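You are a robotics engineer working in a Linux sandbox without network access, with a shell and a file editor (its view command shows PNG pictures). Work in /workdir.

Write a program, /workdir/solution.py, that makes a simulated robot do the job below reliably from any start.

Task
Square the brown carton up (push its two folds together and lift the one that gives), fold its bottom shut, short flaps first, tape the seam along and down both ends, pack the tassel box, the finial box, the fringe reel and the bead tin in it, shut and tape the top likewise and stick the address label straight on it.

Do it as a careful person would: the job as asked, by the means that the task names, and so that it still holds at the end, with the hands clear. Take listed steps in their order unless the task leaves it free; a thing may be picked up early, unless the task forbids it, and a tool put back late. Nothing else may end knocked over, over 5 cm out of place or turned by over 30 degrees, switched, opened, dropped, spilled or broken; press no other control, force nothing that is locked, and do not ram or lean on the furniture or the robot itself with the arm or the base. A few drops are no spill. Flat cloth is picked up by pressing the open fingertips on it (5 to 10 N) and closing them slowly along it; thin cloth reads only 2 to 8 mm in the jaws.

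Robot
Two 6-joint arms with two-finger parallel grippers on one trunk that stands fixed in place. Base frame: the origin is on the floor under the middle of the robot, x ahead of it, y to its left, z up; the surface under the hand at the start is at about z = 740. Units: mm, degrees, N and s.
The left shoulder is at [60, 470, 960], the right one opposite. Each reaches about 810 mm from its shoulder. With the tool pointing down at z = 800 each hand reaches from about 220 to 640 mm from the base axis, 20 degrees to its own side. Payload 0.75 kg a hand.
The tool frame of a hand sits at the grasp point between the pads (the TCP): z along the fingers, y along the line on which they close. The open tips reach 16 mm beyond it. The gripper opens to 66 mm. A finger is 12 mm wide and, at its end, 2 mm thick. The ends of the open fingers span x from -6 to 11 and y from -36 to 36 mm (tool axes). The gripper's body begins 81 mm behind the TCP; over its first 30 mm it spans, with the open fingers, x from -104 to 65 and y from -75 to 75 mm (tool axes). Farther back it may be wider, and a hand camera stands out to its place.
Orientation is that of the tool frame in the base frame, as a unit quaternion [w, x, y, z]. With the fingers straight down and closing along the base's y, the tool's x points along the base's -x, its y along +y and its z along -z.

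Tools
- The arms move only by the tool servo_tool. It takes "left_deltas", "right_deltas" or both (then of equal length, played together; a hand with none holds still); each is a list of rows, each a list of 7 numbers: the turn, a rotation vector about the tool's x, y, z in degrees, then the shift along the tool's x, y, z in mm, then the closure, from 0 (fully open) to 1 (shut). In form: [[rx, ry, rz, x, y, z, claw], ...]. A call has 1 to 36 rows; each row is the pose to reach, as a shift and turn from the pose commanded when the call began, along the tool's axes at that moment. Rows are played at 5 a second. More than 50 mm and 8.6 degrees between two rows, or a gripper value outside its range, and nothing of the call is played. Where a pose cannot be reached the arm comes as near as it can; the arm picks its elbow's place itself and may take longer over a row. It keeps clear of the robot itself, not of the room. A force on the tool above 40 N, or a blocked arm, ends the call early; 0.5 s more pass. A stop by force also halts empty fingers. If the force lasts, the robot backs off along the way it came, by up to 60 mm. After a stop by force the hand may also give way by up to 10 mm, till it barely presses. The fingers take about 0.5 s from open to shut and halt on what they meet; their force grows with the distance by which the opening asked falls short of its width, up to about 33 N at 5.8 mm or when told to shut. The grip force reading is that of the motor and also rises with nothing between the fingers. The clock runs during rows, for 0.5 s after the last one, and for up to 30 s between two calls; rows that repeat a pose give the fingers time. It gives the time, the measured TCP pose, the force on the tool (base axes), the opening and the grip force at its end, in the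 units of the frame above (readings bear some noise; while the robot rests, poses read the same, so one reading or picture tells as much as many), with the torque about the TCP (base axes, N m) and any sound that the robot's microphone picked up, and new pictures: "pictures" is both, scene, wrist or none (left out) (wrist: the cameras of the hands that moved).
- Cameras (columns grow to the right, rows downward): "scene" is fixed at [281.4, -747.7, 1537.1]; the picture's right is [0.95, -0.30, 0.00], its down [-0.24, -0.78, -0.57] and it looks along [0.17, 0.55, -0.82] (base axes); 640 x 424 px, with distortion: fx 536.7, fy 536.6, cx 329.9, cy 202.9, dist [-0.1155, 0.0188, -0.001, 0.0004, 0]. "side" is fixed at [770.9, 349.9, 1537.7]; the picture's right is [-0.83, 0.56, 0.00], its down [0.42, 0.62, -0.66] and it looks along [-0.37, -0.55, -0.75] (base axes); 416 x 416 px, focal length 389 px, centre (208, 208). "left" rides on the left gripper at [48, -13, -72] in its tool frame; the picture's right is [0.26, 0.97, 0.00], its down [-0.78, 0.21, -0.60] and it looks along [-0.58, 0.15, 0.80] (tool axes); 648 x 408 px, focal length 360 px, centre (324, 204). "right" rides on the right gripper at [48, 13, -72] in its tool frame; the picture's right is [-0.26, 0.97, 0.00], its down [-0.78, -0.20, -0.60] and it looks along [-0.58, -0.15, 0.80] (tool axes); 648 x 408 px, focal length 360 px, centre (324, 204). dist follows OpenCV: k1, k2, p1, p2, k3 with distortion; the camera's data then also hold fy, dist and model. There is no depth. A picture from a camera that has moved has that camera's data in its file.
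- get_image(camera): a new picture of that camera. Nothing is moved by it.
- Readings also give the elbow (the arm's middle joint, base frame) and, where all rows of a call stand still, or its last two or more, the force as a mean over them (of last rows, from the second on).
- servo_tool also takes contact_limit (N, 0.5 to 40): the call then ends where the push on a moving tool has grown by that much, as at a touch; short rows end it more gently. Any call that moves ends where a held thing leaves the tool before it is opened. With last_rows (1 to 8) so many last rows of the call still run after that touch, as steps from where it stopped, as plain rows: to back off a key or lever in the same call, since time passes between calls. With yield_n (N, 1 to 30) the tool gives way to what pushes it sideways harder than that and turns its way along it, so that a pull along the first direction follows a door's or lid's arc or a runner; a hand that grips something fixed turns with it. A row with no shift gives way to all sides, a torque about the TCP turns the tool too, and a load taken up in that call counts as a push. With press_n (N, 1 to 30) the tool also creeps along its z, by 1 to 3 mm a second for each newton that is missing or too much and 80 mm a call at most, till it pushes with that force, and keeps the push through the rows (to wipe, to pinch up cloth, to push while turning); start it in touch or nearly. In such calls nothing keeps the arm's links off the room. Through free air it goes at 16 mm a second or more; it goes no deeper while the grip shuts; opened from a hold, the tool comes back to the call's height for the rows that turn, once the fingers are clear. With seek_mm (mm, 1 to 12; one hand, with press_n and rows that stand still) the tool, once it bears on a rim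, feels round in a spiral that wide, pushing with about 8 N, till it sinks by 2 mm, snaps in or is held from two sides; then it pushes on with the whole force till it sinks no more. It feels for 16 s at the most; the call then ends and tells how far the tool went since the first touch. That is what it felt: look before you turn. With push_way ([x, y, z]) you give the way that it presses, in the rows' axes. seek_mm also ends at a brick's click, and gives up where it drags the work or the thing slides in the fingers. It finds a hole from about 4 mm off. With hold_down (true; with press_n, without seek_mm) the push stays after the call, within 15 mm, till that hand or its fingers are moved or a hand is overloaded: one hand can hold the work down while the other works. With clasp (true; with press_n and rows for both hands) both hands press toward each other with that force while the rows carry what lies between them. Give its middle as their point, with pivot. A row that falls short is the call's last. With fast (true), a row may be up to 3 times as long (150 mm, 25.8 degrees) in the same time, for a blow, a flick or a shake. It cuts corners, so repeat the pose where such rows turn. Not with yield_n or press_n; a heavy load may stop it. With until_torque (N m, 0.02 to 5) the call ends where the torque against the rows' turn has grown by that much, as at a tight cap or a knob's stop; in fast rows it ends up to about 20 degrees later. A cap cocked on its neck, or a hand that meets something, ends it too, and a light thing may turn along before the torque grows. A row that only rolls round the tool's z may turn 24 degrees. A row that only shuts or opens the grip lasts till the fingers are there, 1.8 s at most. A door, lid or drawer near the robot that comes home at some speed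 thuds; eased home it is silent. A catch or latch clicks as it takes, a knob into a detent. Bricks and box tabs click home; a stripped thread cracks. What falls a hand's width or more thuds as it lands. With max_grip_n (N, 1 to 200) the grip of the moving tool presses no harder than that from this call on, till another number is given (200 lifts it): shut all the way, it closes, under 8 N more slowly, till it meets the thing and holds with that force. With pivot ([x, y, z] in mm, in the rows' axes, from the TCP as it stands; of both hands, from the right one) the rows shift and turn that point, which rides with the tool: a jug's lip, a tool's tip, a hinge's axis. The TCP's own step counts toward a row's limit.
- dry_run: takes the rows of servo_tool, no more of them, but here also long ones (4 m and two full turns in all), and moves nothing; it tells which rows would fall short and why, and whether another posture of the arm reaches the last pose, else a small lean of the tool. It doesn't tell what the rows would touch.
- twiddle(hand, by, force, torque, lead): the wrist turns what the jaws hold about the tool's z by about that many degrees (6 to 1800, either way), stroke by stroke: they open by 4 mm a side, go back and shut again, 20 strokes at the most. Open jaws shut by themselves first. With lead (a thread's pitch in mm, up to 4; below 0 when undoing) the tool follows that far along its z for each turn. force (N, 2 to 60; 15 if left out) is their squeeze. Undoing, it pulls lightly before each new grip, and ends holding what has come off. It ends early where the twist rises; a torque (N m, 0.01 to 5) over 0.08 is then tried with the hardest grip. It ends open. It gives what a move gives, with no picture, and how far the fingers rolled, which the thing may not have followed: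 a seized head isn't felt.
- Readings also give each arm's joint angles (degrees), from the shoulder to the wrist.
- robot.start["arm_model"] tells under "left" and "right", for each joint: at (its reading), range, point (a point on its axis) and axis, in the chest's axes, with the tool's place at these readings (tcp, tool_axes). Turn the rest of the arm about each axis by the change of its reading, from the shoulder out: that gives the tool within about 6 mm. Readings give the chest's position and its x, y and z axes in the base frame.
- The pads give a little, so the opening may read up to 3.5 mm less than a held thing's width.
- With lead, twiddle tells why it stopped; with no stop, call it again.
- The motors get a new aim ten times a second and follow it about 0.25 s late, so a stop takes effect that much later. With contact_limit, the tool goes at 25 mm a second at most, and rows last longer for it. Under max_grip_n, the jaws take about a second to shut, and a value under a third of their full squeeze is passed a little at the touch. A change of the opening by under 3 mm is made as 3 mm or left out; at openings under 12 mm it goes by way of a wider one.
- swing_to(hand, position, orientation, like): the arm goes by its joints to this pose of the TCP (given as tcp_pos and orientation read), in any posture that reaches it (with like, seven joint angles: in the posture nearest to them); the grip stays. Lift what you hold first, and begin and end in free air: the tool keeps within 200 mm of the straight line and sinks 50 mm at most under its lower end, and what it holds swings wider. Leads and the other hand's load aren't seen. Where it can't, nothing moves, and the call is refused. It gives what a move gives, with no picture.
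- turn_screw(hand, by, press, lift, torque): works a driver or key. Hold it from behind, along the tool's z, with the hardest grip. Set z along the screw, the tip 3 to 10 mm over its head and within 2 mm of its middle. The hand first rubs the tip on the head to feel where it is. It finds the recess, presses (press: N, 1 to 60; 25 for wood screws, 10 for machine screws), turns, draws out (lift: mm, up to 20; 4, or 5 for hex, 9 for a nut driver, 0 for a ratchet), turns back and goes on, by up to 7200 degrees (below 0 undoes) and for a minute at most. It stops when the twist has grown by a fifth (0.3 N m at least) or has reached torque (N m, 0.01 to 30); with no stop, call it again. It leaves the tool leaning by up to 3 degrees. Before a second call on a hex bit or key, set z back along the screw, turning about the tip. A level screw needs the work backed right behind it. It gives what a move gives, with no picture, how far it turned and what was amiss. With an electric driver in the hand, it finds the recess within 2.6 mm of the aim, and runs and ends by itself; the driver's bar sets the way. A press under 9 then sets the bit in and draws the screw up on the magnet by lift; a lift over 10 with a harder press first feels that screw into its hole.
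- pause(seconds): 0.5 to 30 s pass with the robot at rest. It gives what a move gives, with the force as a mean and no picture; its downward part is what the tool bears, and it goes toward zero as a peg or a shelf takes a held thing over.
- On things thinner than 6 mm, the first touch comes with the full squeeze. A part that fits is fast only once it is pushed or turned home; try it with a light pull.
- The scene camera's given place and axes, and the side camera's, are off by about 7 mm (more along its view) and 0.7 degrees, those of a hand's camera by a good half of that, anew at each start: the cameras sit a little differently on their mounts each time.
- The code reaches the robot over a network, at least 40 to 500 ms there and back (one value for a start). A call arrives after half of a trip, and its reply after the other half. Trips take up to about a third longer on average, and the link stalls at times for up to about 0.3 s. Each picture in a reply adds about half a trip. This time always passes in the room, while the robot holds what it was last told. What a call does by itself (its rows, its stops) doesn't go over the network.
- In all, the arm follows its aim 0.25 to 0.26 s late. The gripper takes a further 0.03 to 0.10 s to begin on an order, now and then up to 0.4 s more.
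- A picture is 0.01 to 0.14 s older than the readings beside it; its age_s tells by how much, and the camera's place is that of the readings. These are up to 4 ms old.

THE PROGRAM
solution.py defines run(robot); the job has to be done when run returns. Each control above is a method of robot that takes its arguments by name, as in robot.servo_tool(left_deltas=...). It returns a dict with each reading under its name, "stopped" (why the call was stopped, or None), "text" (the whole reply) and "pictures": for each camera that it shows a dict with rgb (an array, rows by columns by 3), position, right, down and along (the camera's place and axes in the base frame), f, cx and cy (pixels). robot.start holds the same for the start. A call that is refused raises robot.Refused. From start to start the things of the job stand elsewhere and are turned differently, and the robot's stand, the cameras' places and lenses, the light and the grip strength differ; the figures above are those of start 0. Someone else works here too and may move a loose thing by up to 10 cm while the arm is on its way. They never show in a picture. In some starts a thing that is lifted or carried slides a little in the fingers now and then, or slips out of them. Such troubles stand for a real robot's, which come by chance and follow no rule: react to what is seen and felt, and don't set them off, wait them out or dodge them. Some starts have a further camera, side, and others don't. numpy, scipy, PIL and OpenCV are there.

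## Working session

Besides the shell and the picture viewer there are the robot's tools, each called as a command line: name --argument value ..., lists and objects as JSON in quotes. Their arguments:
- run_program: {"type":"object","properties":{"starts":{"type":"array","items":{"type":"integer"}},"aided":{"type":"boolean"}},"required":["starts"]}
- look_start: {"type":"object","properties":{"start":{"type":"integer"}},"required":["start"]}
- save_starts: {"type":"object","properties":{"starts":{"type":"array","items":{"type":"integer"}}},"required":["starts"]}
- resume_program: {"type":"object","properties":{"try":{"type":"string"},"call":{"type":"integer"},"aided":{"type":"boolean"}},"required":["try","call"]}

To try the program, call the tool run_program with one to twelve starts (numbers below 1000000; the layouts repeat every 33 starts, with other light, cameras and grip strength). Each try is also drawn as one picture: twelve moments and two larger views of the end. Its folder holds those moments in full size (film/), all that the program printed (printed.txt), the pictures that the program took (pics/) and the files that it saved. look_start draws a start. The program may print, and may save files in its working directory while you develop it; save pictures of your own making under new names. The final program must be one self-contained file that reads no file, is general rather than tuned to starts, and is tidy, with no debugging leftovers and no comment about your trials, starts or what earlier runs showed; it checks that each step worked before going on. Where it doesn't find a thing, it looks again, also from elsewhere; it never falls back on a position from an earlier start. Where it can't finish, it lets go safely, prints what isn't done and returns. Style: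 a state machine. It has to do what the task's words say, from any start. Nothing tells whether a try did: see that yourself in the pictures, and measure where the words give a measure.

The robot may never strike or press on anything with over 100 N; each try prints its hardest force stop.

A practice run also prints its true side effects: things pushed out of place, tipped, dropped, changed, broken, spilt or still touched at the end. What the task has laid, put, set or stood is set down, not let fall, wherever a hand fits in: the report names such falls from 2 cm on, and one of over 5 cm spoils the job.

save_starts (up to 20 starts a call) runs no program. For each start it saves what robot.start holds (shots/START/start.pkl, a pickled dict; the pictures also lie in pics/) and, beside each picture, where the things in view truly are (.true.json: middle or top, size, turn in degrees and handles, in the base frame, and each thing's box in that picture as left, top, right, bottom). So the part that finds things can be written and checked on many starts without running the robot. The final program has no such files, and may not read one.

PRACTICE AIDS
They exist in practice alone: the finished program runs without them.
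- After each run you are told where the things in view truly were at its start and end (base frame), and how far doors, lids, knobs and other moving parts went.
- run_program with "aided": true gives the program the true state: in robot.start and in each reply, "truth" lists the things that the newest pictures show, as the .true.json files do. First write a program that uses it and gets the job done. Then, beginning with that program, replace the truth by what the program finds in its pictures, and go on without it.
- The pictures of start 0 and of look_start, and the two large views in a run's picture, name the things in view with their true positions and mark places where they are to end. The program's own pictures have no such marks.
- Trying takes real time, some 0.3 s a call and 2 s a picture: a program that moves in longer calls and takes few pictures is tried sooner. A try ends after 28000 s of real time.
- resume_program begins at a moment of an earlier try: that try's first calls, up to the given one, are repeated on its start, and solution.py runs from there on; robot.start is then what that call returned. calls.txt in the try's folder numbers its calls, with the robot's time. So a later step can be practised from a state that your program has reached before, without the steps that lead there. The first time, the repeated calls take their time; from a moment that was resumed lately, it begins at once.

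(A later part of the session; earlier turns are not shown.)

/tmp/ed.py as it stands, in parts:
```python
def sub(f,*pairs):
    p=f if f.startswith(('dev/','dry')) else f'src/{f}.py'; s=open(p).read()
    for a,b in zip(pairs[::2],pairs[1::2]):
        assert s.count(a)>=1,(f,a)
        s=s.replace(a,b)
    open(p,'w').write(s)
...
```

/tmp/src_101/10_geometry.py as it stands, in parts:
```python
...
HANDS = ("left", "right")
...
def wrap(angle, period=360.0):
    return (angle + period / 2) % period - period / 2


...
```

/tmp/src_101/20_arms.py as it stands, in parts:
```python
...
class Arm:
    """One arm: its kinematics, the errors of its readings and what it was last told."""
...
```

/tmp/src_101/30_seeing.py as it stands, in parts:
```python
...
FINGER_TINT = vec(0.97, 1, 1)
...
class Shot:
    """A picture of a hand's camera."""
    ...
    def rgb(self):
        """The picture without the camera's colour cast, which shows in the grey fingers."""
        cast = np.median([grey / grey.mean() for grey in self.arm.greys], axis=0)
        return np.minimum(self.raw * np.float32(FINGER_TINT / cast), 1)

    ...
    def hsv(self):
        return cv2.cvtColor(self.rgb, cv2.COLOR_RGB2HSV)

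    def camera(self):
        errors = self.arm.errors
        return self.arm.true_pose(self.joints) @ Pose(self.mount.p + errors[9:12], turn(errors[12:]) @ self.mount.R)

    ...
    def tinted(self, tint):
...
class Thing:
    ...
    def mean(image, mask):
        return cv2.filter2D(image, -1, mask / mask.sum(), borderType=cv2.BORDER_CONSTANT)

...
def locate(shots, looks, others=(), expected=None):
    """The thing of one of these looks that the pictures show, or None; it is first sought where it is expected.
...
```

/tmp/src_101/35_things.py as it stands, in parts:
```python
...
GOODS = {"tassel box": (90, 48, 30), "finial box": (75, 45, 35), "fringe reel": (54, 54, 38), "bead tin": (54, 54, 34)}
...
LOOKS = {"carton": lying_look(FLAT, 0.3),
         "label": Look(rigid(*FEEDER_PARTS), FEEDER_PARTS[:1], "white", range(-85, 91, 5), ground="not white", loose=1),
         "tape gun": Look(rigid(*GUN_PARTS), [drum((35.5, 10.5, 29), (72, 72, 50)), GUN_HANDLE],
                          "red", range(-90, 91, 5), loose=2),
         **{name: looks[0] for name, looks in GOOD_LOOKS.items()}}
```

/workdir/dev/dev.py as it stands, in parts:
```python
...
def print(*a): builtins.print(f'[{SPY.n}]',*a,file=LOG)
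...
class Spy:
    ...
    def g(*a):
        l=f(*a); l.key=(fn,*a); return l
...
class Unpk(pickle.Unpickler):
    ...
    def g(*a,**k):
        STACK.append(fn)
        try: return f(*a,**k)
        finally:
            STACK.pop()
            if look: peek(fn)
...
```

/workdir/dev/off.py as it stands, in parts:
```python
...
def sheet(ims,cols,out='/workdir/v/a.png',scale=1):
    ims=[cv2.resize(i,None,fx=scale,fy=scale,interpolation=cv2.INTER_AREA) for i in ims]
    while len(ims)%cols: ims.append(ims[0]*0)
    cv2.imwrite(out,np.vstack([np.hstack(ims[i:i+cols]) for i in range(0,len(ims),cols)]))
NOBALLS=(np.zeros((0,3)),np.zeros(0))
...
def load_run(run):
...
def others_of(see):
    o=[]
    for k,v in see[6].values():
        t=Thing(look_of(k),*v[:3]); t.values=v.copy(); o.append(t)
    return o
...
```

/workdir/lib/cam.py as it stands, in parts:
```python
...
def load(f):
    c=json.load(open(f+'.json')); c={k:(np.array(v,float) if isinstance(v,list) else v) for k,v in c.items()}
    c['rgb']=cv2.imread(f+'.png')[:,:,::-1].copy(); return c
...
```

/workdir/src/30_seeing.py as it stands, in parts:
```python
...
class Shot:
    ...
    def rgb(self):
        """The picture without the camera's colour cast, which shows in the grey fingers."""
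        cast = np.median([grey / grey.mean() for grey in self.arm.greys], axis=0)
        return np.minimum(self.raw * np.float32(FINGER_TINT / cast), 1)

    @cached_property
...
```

View /workdir/runs/103_start252/film.png

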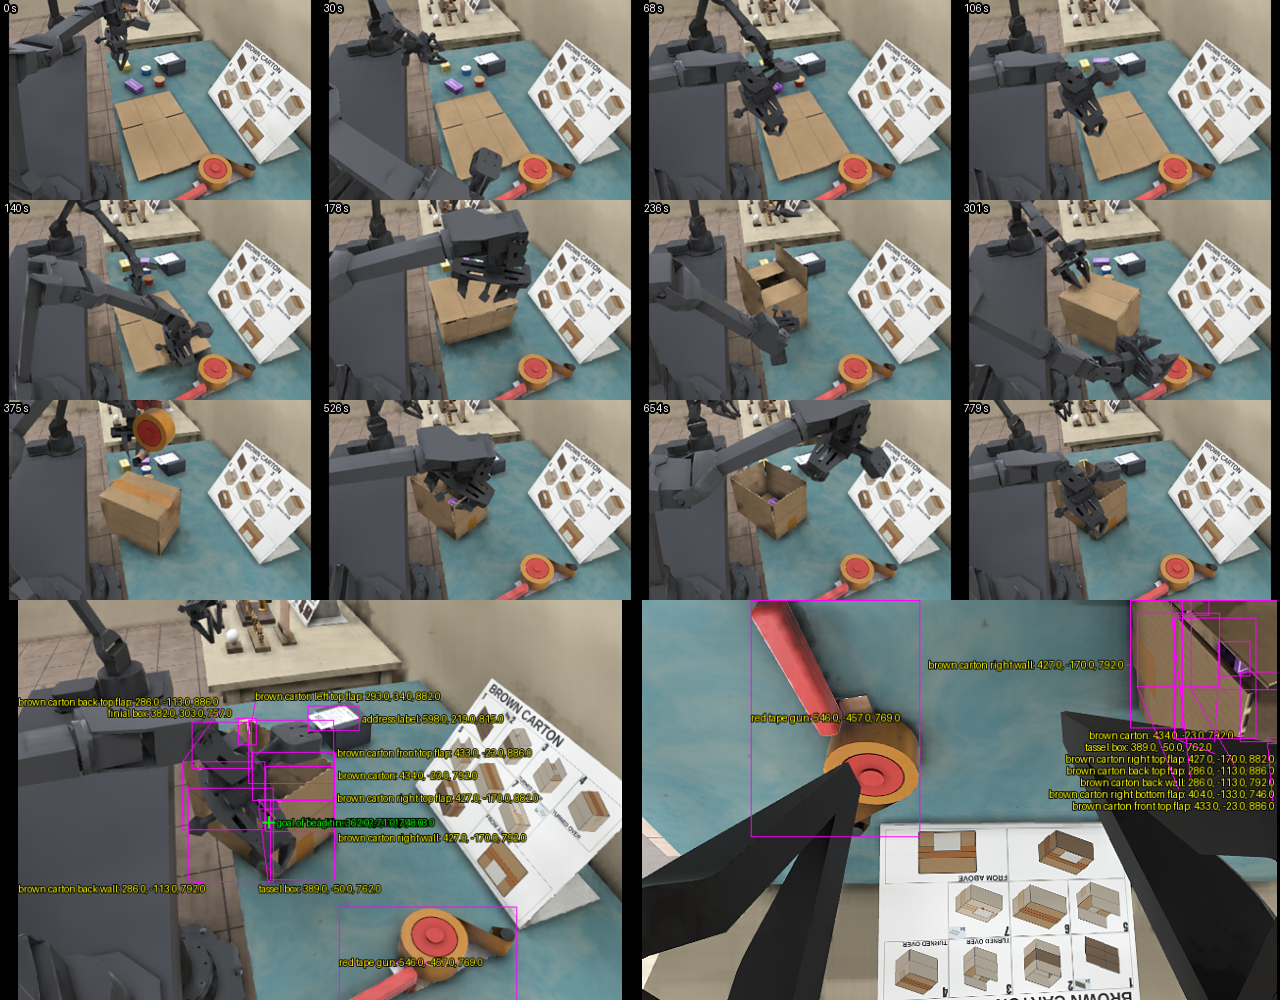

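```bash
cd /workdir && ls runs/103_start252/pics/*.png | xargs -n1 basename | tr '\n' ' '; sed -n 205,250p runs/103_start252/calls.txt | tr '\n' ';'; cat dev/off.py; cat dev/t32.py; cat src/38_survey.py
```

```text
000_left.png 000_right.png 000_scene.png 000_side.png 005_left.png 006_right.png 008_left.png 009_right.png 012_left.png 013_right.png 015_left.png 016_right.png 019_left.png 020_right.png 022_left.png 024_right.png 026_left.png 028_right.png 031_left.png 033_left.png 037_left.png 052_left.png 066_left.png 068_left.png 075_left.png 076_right.png 078_left.png 080_left.png 091_left.png 092_right.png 104_left.png 105_right.png 112_left.png 113_right.png 120_left.png 121_right.png 131_left.png 132_right.png 144_right.png 146_right.png 151_right.png 196_left.png 197_right.png 199_right.png 208_left.png 209_right.png 216_left.png 217_right.png 222_left.png 223_right.png 225_left.png 237_left.png 238_right.png 240_left.png 242_left.png 244_left.png 246_left.png 249_left.png 251_left.png 253_left.png 255_right.png 257_right.png 259_right.png 261_right.png 269_left.png 271_left.png 273_left.png 275_left.png 277_left.png 279_left.png 281_left.png 283_left.png 285_left.png 288_left.png 290_right.png 292_right.png 294_right.png 296_right.png 303_left.png 306_left.png 308_left.png 310_left.png 312_left.png 314_left.png 316_left.png 318_left.png 320_right.png 322_right.png 325_right.png 327_right.png 334_left.png 336_left.png 338_left.png 340_left.png 342_left.png 345_left.png 347_left.png 349_right.png 351_right.png 353_right.png 355_right.png 362_left.png 365_left.png 367_left.png 369_left.png 371_left.png 373_left.png 375_left.png 377_right.png 379_right.png 381_right.png 383_right.png 205 519.8 s get_image;206 523.0 s servo_tool;207 523.1 s get_image;208 526.5 s servo_tool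;209 526.7 s get_image;210 529.4 s servo_tool;211 529.6 s get_image;212 532.5 s servo_tool;213 532.7 s get_image;214 536.5 s servo_tool;215 536.8 s get_image;216 539.9 s servo_tool;217 540.1 s get_image;218 543.4 s servo_tool;219 543.6 s get_image;220 546.8 s servo_tool;221 547.0 s get_image;222 549.5 s servo_tool;223 550.4 s swing_to;224 551.7 s servo_tool;225 552.6 s swing_to;226 557.4 s servo_tool;227 562.2 s servo_tool;228 562.4 s get_image;229 564.2 s servo_tool;230 564.4 s get_image;231 566.2 s servo_tool;232 566.4 s get_image;233 568.2 s servo_tool;234 568.4 s get_image;235 573.5 s servo_tool;236 573.7 s get_image;237 576.2 s servo_tool;238 576.4 s get_image;239 579.5 s servo_tool;240 579.7 s get_image;241 583.0 s servo_tool;242 583.2 s get_image;243 585.9 s servo_tool;244 586.1 s get_image;245 589.0 s servo_tool;246 589.2 s get_image;247 594.8 s servo_tool;248 595.0 s get_image;249 597.8 s servo_tool;250 598.0 s get_image;# offline: loads the sources
import glob,pickle,json,sys,time
_src=''.join(open(f).read()+'\n' for f in sorted(glob.glob('/workdir/src/[1-8]*.py')))
open('/tmp/off_src.py','w').write(_src); exec(compile(_src,'/tmp/off_src.py','exec'))
np.set_printoptions(precision=1,suppress=True,linewidth=220)
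def overlay(shot,sightings,scale=1):
    im=np.ascontiguousarray((shot.rgb[:,:,::-1]*255).astype(np.uint8)); im[~shot.free]//=2
    im=cv2.resize(im,None,fx=scale,fy=scale,interpolation=cv2.INTER_CUBIC)
    for s in sightings:
        if s.shot is not shot or not len(s.found): continue
        P=shot.project(s.points(np.vstack(s.thing.parts())))
        for p,q,m in zip(P,s.found,s.misses()):
            a,b=[tuple(np.round(((x+.5)*scale-.5)*4).astype(int).tolist()) for x in(p,q)]
            cv2.line(im,a,b,(0,0,255),1,shift=2); cv2.circle(im,a,4,(0,255,0) if abs(m)<2 else (0,0,255),-1,shift=2)
    return im
def sheet(ims,cols,out='/workdir/v/a.png',scale=1):
    ims=[cv2.resize(i,None,fx=scale,fy=scale,interpolation=cv2.INTER_AREA) for i in ims]
    while len(ims)%cols: ims.append(ims[0]*0)
    cv2.imwrite(out,np.vstack([np.hstack(ims[i:i+cols]) for i in range(0,len(ims),cols)]))
NOBALLS=(np.zeros((0,3)),np.zeros(0))
def survey(s,run=54):
    out,T=pickle.load(open(f'/workdir/runs/{run:03d}_start{s}/survey.pkl','rb')); arms={h:Arm(h) for h in HANDS}; shots=[]
    for h,q,p,oq,_ in out:
        a=arms[h]; a.read=q; o=arms[HANDS[h=='left']]; shots.append(Shot(a,p,o.balls(oq)))
    return arms,shots,T
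STARTS=(18,1,4,6,7,9,20,21)
def calibrated(s):
    arms,shots,T=survey(s); E,V=pickle.load(open('/tmp/cal54.pkl','rb'))[s]
    for h in HANDS: arms[h].errors=E[h].copy()
    return arms,shots,T,V
TN={'label':'address label','carton':'brown carton','tape gun':'red tape gun',**{g:g for g in GOODS}}
def report(th,T):
    o=[]
    for n,t in th.items():
        if TN[n] not in T: continue
        u=T[TN[n]]; dy=wrap(t.values[2]-u['yaw']-{'carton':180,'label':90}.get(n,0),180 if 'box' in n else 360) if t.spread[2]>1 else 0
        o.append(f'{n[:4]} {t.values[0]-u["centre"][0]:.0f} {t.values[1]-u["centre"][1]:.0f} {dy:.1f}')
    return ' | '.join(o)
from PIL import Image
def look_of(k): return LOOKS[k[1]] if k[0]=='LOOKS' else GOOD_LOOKS[k[1]][k[2]] if k[0]=='GL' else globals()[k[0]](*k[1:])
def records(run):
    out=[]
    with open(f'/workdir/runs/{run}/moves.pkl','rb') as f:
        while True:
            try: out.append(pickle.load(f))
            except EOFError: return out
def load_run(run):
    "shots by call number, and the 'see' records"
    R=records(run); shots={}
    J={tuple(json.load(open(f))['position']):f for f in sorted(glob.glob(f'/workdir/runs/{run}/pics/*.json')) if f.endswith(('left.json','right.json')) and 'true' not in f}
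    K=np.array(list(J)); F=list(J.values())
    class Lazy(dict):
        def __missing__(s,n):
            _,_,h,q,e,p,balls,T=next(r for r in R if r[0]=='shot' and r[1]==n)
            a=Arm(h); a.read=q; a.errors=e.copy(); f=F[np.argmin(np.abs(K-p['position']).sum(1))]
            sh=Shot(a,dict(p,rgb=np.array(Image.open(f[:-4]+'png').convert('RGB'))),balls); sh.truth=T; s.greys.setdefault(h,[]).extend(a.greys); a.greys=s.greys[h]; sh.file=f[:-4]+'png'; s[n]=sh; return sh
    L=Lazy(); L.greys={}; [L[r[1]] for r in [r for r in R if r[0]=='shot'][:14]]
    return L,[r for r in R if r[0]=='see']
def others_of(see):
    o=[]
    for k,v in see[6].values():
        t=Thing(look_of(k),*v[:3]); t.values=v.copy(); o.append(t)
    return o
def wire(im,shot,parts,c=(0,255,255)):
    for part in parts:
        cv2.polylines(im,[cv2.convexHull(np.round(shot.project(part)).astype(np.int32))],True,c,1)
    return im
# replays the looks at goods: those whose expected fit is mediocre, old against new locate
exec(open('/workdir/dev/off.py').read())
_o=open('/tmp/30_old.py').read(); exec(_o[_o.index('def locate'):_o.index('def view')].replace('def locate','def old_locate'))
W=[]
for d in sorted(sum((glob.glob(f'/workdir/runs/{p}') for p in sys.argv[1:]),[])):
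    run=d.split('/')[-1]; L,S=load_run(run)
    for see in S:
        if see[2] not in GOODS or see[5] is None: continue
        shots=[L[n] for n in see[3]]; oth=others_of(see); look=LOOKS[see[2]]
        t=Thing(look,*see[5][:3]); near,share=agreement(fit(shots,[t],(30,15,8,4),others=oth)); w=share*min(near/20,1)*(abs(t.values[2]-t.guess[2])<40); W.append(w)
        if 0.5<w<=0.85:
            a,b=old_locate(shots,[look],oth,see[5][:3]),locate(shots,[look],oth,see[5][:3])
            same=a is not None and b is not None and np.hypot(*(a.values-b.values)[:2])<3 and abs(wrap((a.values-b.values)[2],180))<3
            print(run,see[1],see[2],f'{w:.2f}',near,'same' if same else f'{a and a.values} -> {b and b.values}',flush=True)
print(len(W),np.histogram(W,[0,.3,.5,.6,.7,.8,.85,.9,.95,1.01])[0])
# ---------------------------------------------------------------- looking round

SURVEY = (  # for the left and the right camera: its place, the spot on the table that it looks at, its roll
    (((280, 230, 1300), (390, 0), 120), ((450, -510, 1300), (430, -400), -120)),
    (((280, 240, 1260), (370, 180), 90), ((330, -250, 1300), (510, -170), -120)),
    (((400, 20, 1010), (490, -110), 90), ((500, -380, 1180), (390, -110), -120)),
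    (((490, 160, 1020), (410, -10), 120), ((390, -370, 1040), (490, -310), -150)),
    (((250, 320, 1000), (470, -100), -150), ((490, -200, 1010), (440, -120), 30)),
    (((350, 50, 1050), (450, 90), -120), ((270, -620, 1010), (400, -180), -120)),
    (((440, 340, 990), (450, -120), 150), ((250, -140, 990), (450, -230), 60)))
LOOKOUTS = {"left": ((330, 290), (540, 230), (340, 60), (540, 20), (400, -130)),
            "right": ((540, -640), (420, -520), (520, -330), (400, -130))}  # spots that are searched from above


def snap(robot, arm):
    other = robot.other(arm)
    return Shot(arm, robot.link.get_image(camera=arm.name)["pictures"][arm.name], other.balls(other.read))


def look_from(robot, **poses):
    robot.travel(**{name: [Way(pose, OPENING)] for name, pose in poses.items()})
    return [snap(robot, robot.arms[name]) for name in poses]


def stand_by(robot, arm):
    """Takes a hand out of the other one's way, unless it is high up on its own side."""
    _, y, z = arm.aimed.p
    if -arm.side * y < 280 or z < 950:
        robot.travel(**{arm.name: [Way(tip_at((340, -380 * arm.side, 1000), aim(20 * arm.side, 15)), OPENING)]})


def look_round(robot):
    """Pictures from many postures, taken well over whatever stands on the table."""
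    robot.things["unseen"] = Solid(Pose(TABLE * UP), block((500, 0, 40), (800, 1800, 90)))
    shots = []
    for pair in SURVEY:
        shots += look_from(robot, **{name: view(robot.arms[name], eye, (*target, TABLE), roll)
                                     for name, (eye, target, roll) in zip(HANDS, pair)})
    del robot.things["unseen"]
    return shots


def best_view(robot, arm, eye, target):
    """Of the hand's poses with the camera at the eye, the one that suits the arm."""
    def worth(pose):
        q = arm.best_track([pose])[0]
        return min(arm.room(q), q[4] - 10, robot.clearance(arm, q) / 2, 20) - np.abs(q - arm.goal).max() / 30

    return max((view(arm, eye, target, roll) for roll in range(-180, 180, 30)), key=worth)


def overview(robot, arm, spot, height=480):
    """The hand's pose for a look down on a spot (x, y) of the table."""
    target = vec(*spot[:2], TABLE)
    back = (arm.shoulder - target) * (1, 1, 0)
    return best_view(robot, arm, target + unit(back) * max(np.linalg.norm(back) - 430, 60) + height * UP, target)


def carton_view(robot, arm, middle, ahead=-40, aside=360, up=340):
    """The hand's pose for a look at the carton from its own side."""
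    return best_view(robot, arm, middle + (ahead, -aside * arm.side, up), middle)


def fit_errors(shots, arms, rolls):
    """Fits the arms' errors from these ones of their forearms' rolls on; gives how well it went, and the carton."""
    for arm, roll in zip(arms, rolls):
        arm.errors[:] = 0
        arm.errors[3] = roll
    spotted = {name: spot(shots[:4], LOOKS[name], count=1)[0]
               for name in ("carton", "label", "tassel box", "fringe reel")}
    things = [thing for name, (score, thing) in spotted.items() if name == "carton" or score > 0.45]
    fit(shots[:4], things, (48, 32), arms)
    for count in range(4, len(shots) + 1, 2):
        fit(shots[:count], things, (24, 12), arms)
    return agreement(fit(shots, things[:1], (6,), arms, things))[1], things[0]


def calibrate(shots, arms):
    """Finds the errors of the arms' readings: those with which all pictures agree on where the things lie."""
    shares = {}
    for rolls in product((0, 7, -7), repeat=2):
        shares[rolls], carton = fit_errors(shots, arms, rolls)
        if shares[rolls] > 0.85:
            break
    else:
        share, carton = fit_errors(shots, arms, max(shares, key=shares.get))
        if share < 0.6:
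            raise Trouble("the pictures do not agree on a flat carton")
    seen = {"carton": carton}
    for name in [name for name in LOOKS if name not in seen]:
        thing = locate([shot for shot in shots if shot.camera().R[2, 2] < -0.75], [LOOKS[name]], list(seen.values()))
        if thing:
            seen[name] = thing
    fit(shots, list(seen.values()), (6, 4, 4), arms)
    return seen
```

```bash
cd /workdir && python3 - <<'E'
import cv2,numpy as np
ims=[]
for n in (240,242,244,246,249,251):
    im=cv2.imread(f'runs/103_start252/pics/{n:03d}_left.png'); cv2.putText(im,str(n),(300,20),0,0.7,(0,0,255),2); ims.append(im)
cv2.imwrite('v/a.png',np.vstack([np.hstack(ims[i:i+2]) for i in range(0,6,2)]))
E
cat runs/103_start252/pics/242_left.json
```

```text
{"position": [328.5, 337.0, 1213.2], "right": [0.6423, -0.7611, 0.0911], "down": [-0.7615, -0.62, 0.1892], "along": [-0.0875, -0.1909, -0.9777], "f": 359.7, "cx": 324.0, "cy": 204.0, "age_s": 0.042}
```

View /workdir/v/a.png

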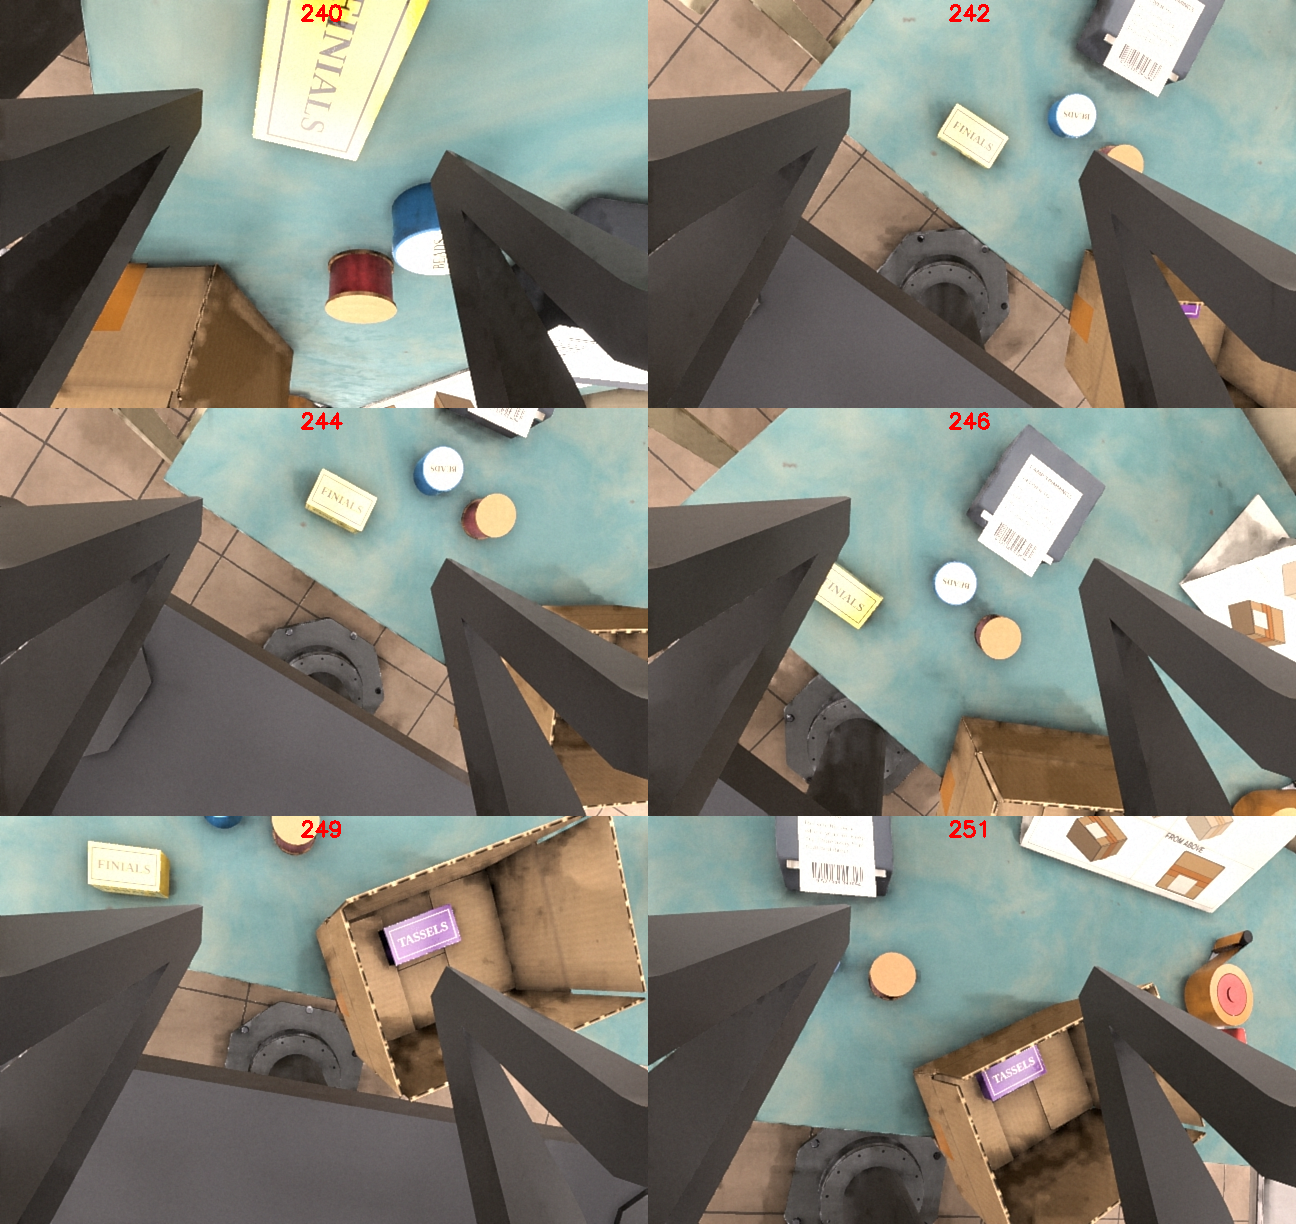

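```bash
cd /workdir && cat > dev/t40.py <<'E'
exec(open('/workdir/dev/off.py').read())
def bare(run,names,greys_from=14):
    arms={h:Arm(h) for h in HANDS}; out={}
    for f in sorted(glob.glob(f'/workdir/runs/{run}/pics/*.png')):
        b=f.split('/')[-1][:-4]; n,h=b.split('_')
        if h not in HANDS or n=='000': continue
        if int(n)>max(int(x[:3]) for x in names): break
        a=arms[h]; a.read=np.array([55.9,35.5,53.4,0.1,92.6,55.6])
        p=json.load(open(f[:-3]+'json')); p['rgb']=np.array(Image.open(f).convert('RGB'))
        s=Shot(a,p,NOBALLS)
        if b in names: s.rgb; out[b]=s
    return out
if __name__=='__main__':
    S=bare('103_start252',['240_left','242_left','244_left']); ims=[]
    for b,s in S.items():
        im=(s.rgb[:,:,::-1]*255).astype(np.uint8); m=np.zeros_like(im)
        m[s.tinted('table')]=(120,120,0); m[s.tinted('white')]=(255,255,255); m[s.tinted('yellow')]=(0,255,255); m[s.tinted('white')&s.tinted('table')]=(255,0,255)
        ims+=[im,m]
        print(b,np.median([g/g.mean() for g in s.arm.greys],axis=0)*100, np.median(s.hsv[s.tinted('table')],axis=0)*(1,100,100))
    sheet(ims,2)
E
python3 dev/t40.py
```

```text
240_left [107.8  99.1  93.1] [182.6  22.8  77.4]
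242_left [107.8  99.1  93.1] [184.2  23.3  75.7]
244_left [107.8  99.1  93.1] [185.2  24.6  76.2]
```

View /workdir/v/a.png

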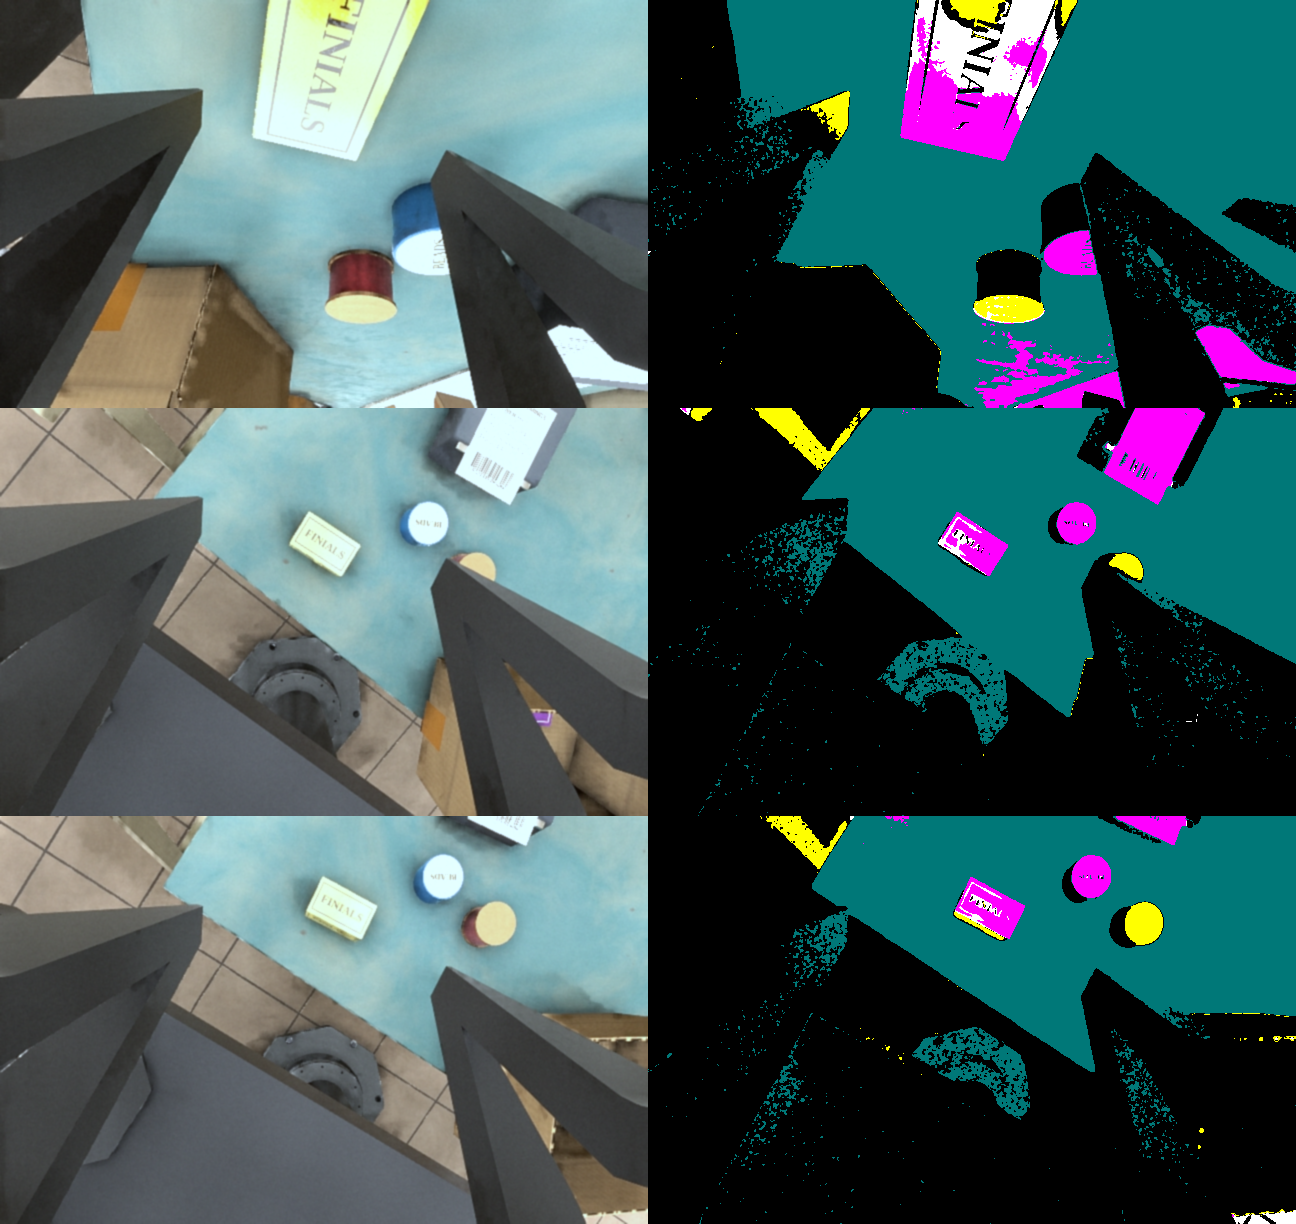

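```bash
cd /workdir && grep -n "\.rgb\|\.hsv\|\.raw\|colours(\|tinted(" src/[1-8]*.py && cat dev/ed.py && cat mk.sh final.sh && grep -n "'see'" src/* dev/*.py | head
```

```text
src/30_seeing.py:35:        self.raw = cv2.GaussianBlur(np.float32(picture["rgb"]) / 255, (0, 0), 0.7)
src/30_seeing.py:36:        self.size = self.raw.shape[:2]
src/30_seeing.py:40:        arm.greys.append(np.median(self.raw[fingers], axis=0) + 1e-3)
src/30_seeing.py:46:        return np.minimum(self.raw * np.float32(FINGER_TINT / cast), 1)
src/30_seeing.py:50:        return cv2.cvtColor(self.rgb, cv2.COLOR_RGB2HSV)
src/30_seeing.py:71:    def colours(self, pixels):
src/30_seeing.py:72:        return np.stack([sample(self.rgb[..., channel], pixels, 1) for channel in range(3)], -1)
src/30_seeing.py:74:    def tinted(self, tint):
src/30_seeing.py:75:        hue, saturation, value = np.moveaxis(self.hsv, 2, 0)
src/30_seeing.py:77:            table = np.median(np.append(value[self.tinted("table")], 0.6))
src/30_seeing.py:80:            return ~self.tinted("white")
src/30_seeing.py:82:            return self.tinted("white") | self.tinted("yellow")
src/30_seeing.py:139:            vote += seen & sample(shot.tinted(tint), pixels)
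src/30_seeing.py:202:        ground = shot.tinted("not white" if self.thing.look.tint == "white" else self.thing.look.ground)
src/30_seeing.py:208:        within, beyond = (shot.colours(self.found + step * self.normals) for step in (-3, 3))
src/30_seeing.py:216:            colours = shot.colours(lines)
src/40_carton.py:268:    across = np.median(shot.colours(shot.project(seam(face))).mean(2), axis=1)
src/50_tape.py:185:        red, green, _ = np.median(shot.colours(shot.project(seam(vec(*point) + np.outer(offsets, (0, 1, 0))))), axis=0)
src/70_label.py:57:    return shot, sample(shot.tinted("white"), shot.project(points)).mean() > 0.5
def sub(f,*pairs):
    p=f if f.startswith(('dev/','dry')) else f'src/{f}.py'; s=open(p).read()
    for a,b in zip(pairs[::2],pairs[1::2]):
        assert s.count(a)>=1,(f,a)
        s=s.replace(a,b)
    open(p,'w').write(s)
def block(f,first,after,new):
    p=f if f.startswith(('dev/','dry')) else f'src/{f}.py'; s=open(p).read(); a=s.index(first); b=s.index(after,a+1) if after else len(s)
    open(p,'w').write(s[:a]+new+s[b:])
#!/bin/bash
# mk.sh ['python line' | file].. : solution.py = sources + dev wrapper + extras
cd /workdir; (for f in src/[1-8]*.py dev/dev.py; do cat $f; echo; echo; done; for x in "$@"; do if [ -f "$x" ]; then cat "$x"; else echo "$x"; fi; done) > solution.py; python3 -m py_compile solution.py
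#!/bin/bash
# final.sh : solution.py = the sources alone
cd /workdir; python3 - <<'P'
import glob
open('solution.py','w').write('\n\n\n'.join(open(f).read().strip('\n') for f in sorted(glob.glob('src/[1-8]*.py')))+'\n')
P
python3 -m py_compile solution.py
dev/dev.py:84:    pickle.dump(('see',SPY.n,name,[h.n for h in shots],[l.key for l in looks or [LOOKS[name]]],exp,{n:(t.look.key,t.values.copy()) for n,t in s.things.items() if n!=name}),REC)
dev/off.py:48:    "shots by call number, and the 'see' records"
dev/off.py:58:    return L,[r for r in R if r[0]=='see']
dev/t20.py:8:        if r[0]=='see' and r[2] not in('carton','label','tape gun'): name=r[2]
```

```bash
cd /workdir && grep -n "def is_shut" -A22 src/*.py | cut -d- -f2- | cut -c1-140; grep -n "def tape_share" -A24 src/50_tape.py; cat src/70_label.py
```

```text
src/40_carton.py:265:def is_shut(shot, seam):
266-    """Shut flaps are evenly bright, while those that have sprung up leave a dark gap."""
267-    face = np.stack(np.meshgrid(np.arange(-105.0, -20, 3), np.arange(-70.0, 70), CARD), -1)[:, :, 0]
268-    across = np.median(shot.colours(shot.project(seam(face))).mean(2), axis=1)
269-    across = np.median(sliding_window_view(across, 11), axis=1)
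270-    return across.min() > 0.55 * np.median(across)
-
src/85_job.py:119:    def is_shut(self):
120-        seam = seam_of(self.stance())
121-        shut = is_shut(self.shots[-1], seam)
122-        self.scene.see("carton", self.shots, [self.standing(shut)])
123-        return shut
124-
125-    def bring_to(self, place, within=(14, 14, 6)):
126-        """Slides the standing carton to a place."""
127-        while not self.is_at(place, within):
128-            self.attempt("slide the carton", 10)
129-            look, start = self.carton().look, self.stance()
130-            self.doubts = [look]
131-            slide_carton(self.robot, start, stance_of(self.end, *place))
132-            self.expect(place, look)
133-
134-    # The goods
135-
136-    def holding(self):
137-        return self.hold is not None and self.hold.arm.held > 0 and not self.holding_gun()
138-
139-    def fetch(self, name):
140-        def hover(place):
141-            hold = self.hold = hold_for(self.scene, name, place)
182:def tape_share(shots, seam):
183-    """Of the spots along the seam and down its ends that face a camera, the share that are as red as tape."""
184-    def redness(shot, point, offsets):
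185-        red, green, _ = np.median(shot.colours(shot.project(seam(vec(*point) + np.outer(offsets, (0, 1, 0))))), axis=0)
186-        return np.log((red + 0.01) / (green + 0.01))
187-
188-    def shows(shot, point):
189-        strip = min(redness(shot, point, side * np.arange(3, 10)) for side in (-1, 1))
190-        return strip > redness(shot, point, np.r_[-58:-42, 42:58]) + 0.035
191-
192-    spots = [((x, 0, CARD), UP) for x in range(-110, 111, 10)]
193-    spots += [((side * (LENGTH / 2 + CARD), 0, -down), vec(side, 0, 0)) for side in (-1, 1) for down in (15, 25, 35)]
194-    votes = [[shows(shot, point) for shot in shots if unit(seam.inverse()(shot.camera().p) - point) @ normal > 0.28]
195-             for point, normal in spots]
196-    return sum(map(any, votes)) / max(sum(map(bool, votes)), 1)
# ---------------------------------------------------------------- the label
# The label's frame: origin amid it, x along it from the end that stands out over the feeder, z up.

LABEL_HOLD = 14.0  # how far the fingertips reach onto the free end
LABEL_PITCH = 12.0
LABEL_DROOP = 25.0  # degrees by which it hangs from the fingers
LABEL_SPOT = Pose((8, -41, CARD / 2), rot_z(180))  # in the seam's frame: on the far long flap, along the seam
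PEELING = ((35, 0), (0, 0), (55, 8), (75, 35), (80, 110))  # back and up from the label's place
LAYING = ((0, 90), (0, 22), (60, 45), (110, 110))


def label_way(label, grip, back, up, gap=None):
    return Way(label @ Pose((-back, 0, up)) @ grip, gap)


def label_grip(robot, label, spot):
    """The left hand's pose in the label's frame, a finger over and under its free end.

    Also gives the joint angles before it, from which the wrist need not flip with the label, and their room.
    """
    arm, options = robot.left, []
    for skew, roll in product(range(-50, 31, 10), (90, -90)):
        grip = tip_at((LABEL_HOLD - LABEL[0] / 2, 0, 0), rot_y(LABEL_PITCH) @ aim(skew, 90, roll))
        peelings, layings = (arm.postures(finely([label_way(place, grip, *step).pose for step in steps]))
                             for place, steps in ((label, PEELING), (spot, LAYING)))
        free = min(robot.clearance(arm, q, leave_out=("table", "label")) for q in peelings[0])
        for peeling, laying in product(peelings, layings):
            room = min(min(arm.track_room(track), np.abs(track[:, 4]).min() - 10) + 5 for track in (peeling, laying))
            ease = min(room, free, 15) - abs(azimuth(grip.R[:, 2])) / 20 - 8 * (peeling[0, 4] * laying[0, 4] < 0)
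            options.append((grip, peeling[0], ease - np.abs(peeling[0] - arm.goal).max() / 500))
    return max(options, key=lambda option: option[2])


def hover_over_label(robot, place):
    robot.travel(left=[Way(overview(robot, robot.left, place.p, 300), OPENING)])
    return robot.left


def take_label(robot, label, grip, before):
    """Peels the label off its feeder."""
    arm = robot.left
    at, *away = (label_way(label, grip, *step) for step in PEELING[1:])
    robot.reach({"left": Way(before, 26)})
    robot.go(arm, at, speed=40)
    robot.set_gap(arm, 0, rows=4)
    robot.go(arm, *away[:-1], speed=40)
    robot.go(arm, away[-1], speed=95)
    arm.held, arm.carried = 0.1, np.array([(*grip.inverse()((along, 0, 0)), 45) for along in (-10, 25)])


def show_label(robot, spot, grip):
    """Brings the left hand over the spot; gives the right camera's picture, and whether that shows the label held."""
    robot.travel(left=[label_way(spot, grip, *step) for step in LAYING])
    shot, = look_from(robot, right=carton_view(robot, robot.right, spot.p))
    sheet = spot @ Pose((LABEL_HOLD - LABEL[0] / 2, 0, LAYING[0][1]), rot_y(LABEL_DROOP))
    points = sheet(list(product(range(35, 90, 10), range(-24, 25, 12), [0])))
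    return shot, sample(shot.tinted("white"), shot.project(points)).mean() > 0.5


def stick_label(robot, spot, grip):
    """Lays the label down; the right hand pins its far end while the left one slips out, then dabs it on."""
    def dab(along, height, push=0.0):
        return Way(spot @ tip_at((along, 0, height + 3), aim(180, 30)), gap=40, push=-push * UP)

    left, right = robot.left, robot.right
    left.carried = np.zeros((0, 4))
    robot.travel(right=[dab(90, 90), dab(-45, 0)])
    robot.go(left, label_way(spot, grip, -2, 50), label_way(spot, grip, 0, 22), speed=40)
    robot.go(right, dab(44, 25), speed=100)
    robot.move({"right": dab(44, 0)}, {"right": dab(44, 0, 7), "rows": 3},
               {"left": label_way(spot, grip, 0, 28, 14), "rows": 3},
               {"left": label_way(spot, grip, 30, 28)}, {"left": label_way(spot, grip, 60, 45)}, speed=30)
    left.empty()
    robot.go(left, label_way(spot, grip, 110, 110), speed=100)
    legs = []
    for here, there in ((44, 22), (22, 0), (0, -22), (-22, -44)):
        legs += [{"right": dab(here, 10), "rows": 2}, {"right": dab(there, 10)},
                 {"right": dab(there, 0, 7), "rows": 3}, {"rows": 1}]
    robot.move(*legs, {"right": dab(-44, 10), "rows": 2}, {"right": dab(-30, 70)}, speed=70)
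```

```bash
cd /workdir && cp -r src /tmp/src_103 && python3 - <<'E'
exec(open('dev/ed.py').read())
sub('30_seeing','''        """The picture without the camera's colour cast, which shows in the grey fingers."""
        cast = np.median([grey / grey.mean() for grey in self.arm.greys], axis=0)
        return np.minimum(self.raw * np.float32(FINGER_TINT / cast), 1)
''','''        """The picture without the camera's colour cast, which shows in the grey fingers; what is burnt out stays so."""
        cast = np.median([grey / grey.mean() for grey in self.arm.greys], axis=0)
        return np.clip(self.raw * np.float32(FINGER_TINT / cast), 3 * self.raw - 2, 1)
''')
from PIL import Image; import numpy as np
a=np.array(Image.open('runs/103_start252/pics/240_left.png').convert('RGB')); print(a[130:150,270:290].reshape(-1,3).mean(0),a[130:150,270:290].reshape(-1,3).std(0))
a=np.array(Image.open('runs/103_start252/pics/242_left.png').convert('RGB')); print(a[120:126,335:341].reshape(-1,3).mean(0))
E
awk 'length>120' src/*.py; python3 dev/t40.py; sed -n 75,95p dev/dev.py
```

```text
[223.375 228.83  217.53 ] [45.11822664 35.24884537 35.49371916]
[218.88888889 219.5        186.58333333]
240_left [107.8  99.1  93.1] [183.3  23.6  76.3]
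242_left [107.8  99.1  93.1] [184.6  24.   75.1]
244_left [107.8  99.1  93.1] [185.4  25.   75.9]
    d=thing.values[:3]-u.values[:3]-(T.get('gauge') or {}).get('d',0); d[2]=wrap(d[2],180 if 'box' in name else 360)
    return u,d
_snap=snap
def snap(robot,arm):
    shot=_snap(robot,arm); shot.n=SPY.n; o=robot.other(arm); p=dict(SPY.last['pictures'][arm.name]); p.pop('rgb')
    pickle.dump(('shot',SPY.n,arm.name,arm.read,arm.errors.copy(),p,o.balls(o.read),SPY.fresh()),REC); return shot
_see=Scene.see
def see(s,name,shots,looks=None):
    exp=s[name].values.copy() if name in s.things else None; t0=_time.process_time()
    pickle.dump(('see',SPY.n,name,[h.n for h in shots],[l.key for l in looks or [LOOKS[name]]],exp,{n:(t.look.key,t.values.copy()) for n,t in s.things.items() if n!=name}),REC)
    ok=_see(s,name,shots,looks); T=SPY.fresh(); u,d=off_truth(name,s[name] if ok else None,T)
    print(f'   see {name}',s[name].values if ok else 'NOT FOUND','off',d,'TIPPED'*(ok and s[name].look.key[0]=='GL'),f'cpu{_time.process_time()-t0:.1f}',say_carton(T) if name=='carton' else '')
    if u and (d is None or np.abs(d).max()>9 or len(u.values)!=len(s[name].values)):
        print('   VISION FAIL',name,u.values)
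        if CFG['fallback']: s.note(name,u); return True
    return ok
Scene.see=see
_calibrate=calibrate
def calibrate(shots,arms):
    t0=_time.process_time(); seen=_calibrate(shots,arms)
    print(f'   calibrated cpu{_time.process_time()-t0:.0f}',{n:off_truth(n,t,SPY.truth)[1] for n,t in seen.items()}); pickle.dump({**{TN[n]:dict(centre=list(t.values[:2]),yaw=t.values[2]-{'carton':180,'label':90}.get(n,0)) for n,t in seen.items()},**SPY.truth},open('truth0.pkl','wb'))
```

View /workdir/v/a.png

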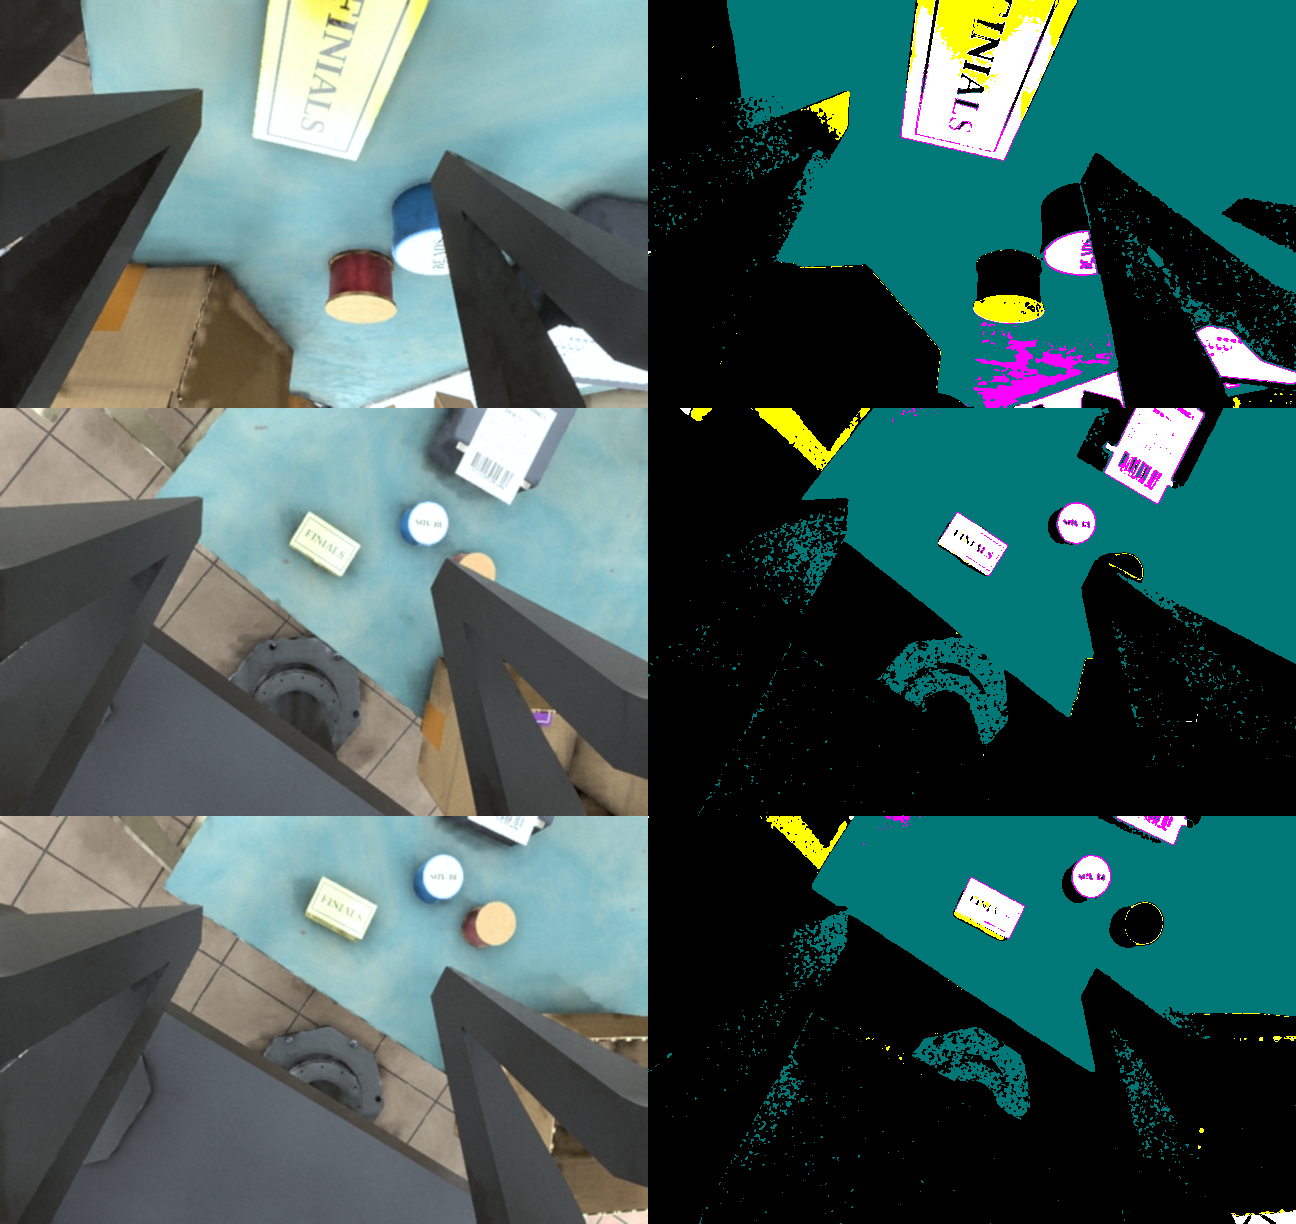

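```bash
cd /workdir && cat > dev/t41.py <<'E'
# replays the looks at things: old colours against new, with and without an expected place
exec(open('/workdir/dev/off.py').read())
cv2.setNumThreads(1)
def paint(s,new):
    cast=np.median([g/g.mean() for g in s.arm.greys],axis=0); x=s.raw*np.float32(FINGER_TINT/cast)
    s.__dict__.pop('hsv',None); s.__dict__['rgb']=np.clip(x,3*s.raw-2,1) if new else np.minimum(x,1); return cast
N=Counter()
for d in sorted(sum((glob.glob(f'/workdir/runs/{p}') for p in sys.argv[1:]),[])):
    run=d.split('/')[-1]; L,S=load_run(run)
    for see in S:
        if see[2]=='carton' or see[5] is None: continue
        shots=[L[n] for n in see[3]]; oth=others_of(see); look=LOOKS[see[2]]; R=[]
        far=see[2] in GOODS and shots[0].camera().p[2]>1100
        for new in (0,1):
            cast=[paint(s,new) for s in shots][0]
            R.append([locate(shots,[look],oth,see[5][:3])]+([locate(shots,[look],oth)] if far else []))
        def same(a,b): return a is not None and b is not None and np.hypot(*(a.values-b.values)[:2])<2 and abs(wrap((a.values-b.values)[2],180))<2
        for k,(a,b) in enumerate(zip(*R)):
            N[see[2],k,'all']+=1; N[see[2],k,'old none']+=a is None; N[see[2],k,'new none']+=b is None
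            if not same(a,b) or not same(b,R[1][0]): print(run,see[1],see[2],'spot' if k else 'exp',cast*100,a and a.values,'->',b and b.values,'exp',see[5][:3],flush=True)
for k in sorted(N): print(k,N[k])
E
nohup python3 dev/t41.py '098_*' '102_*' > /tmp/t41a.txt 2>&1 &
cd /workdir && ./mk.sh "CFG['peek']=False" && cat dev/resume.txt
```

```text
(no output)
```

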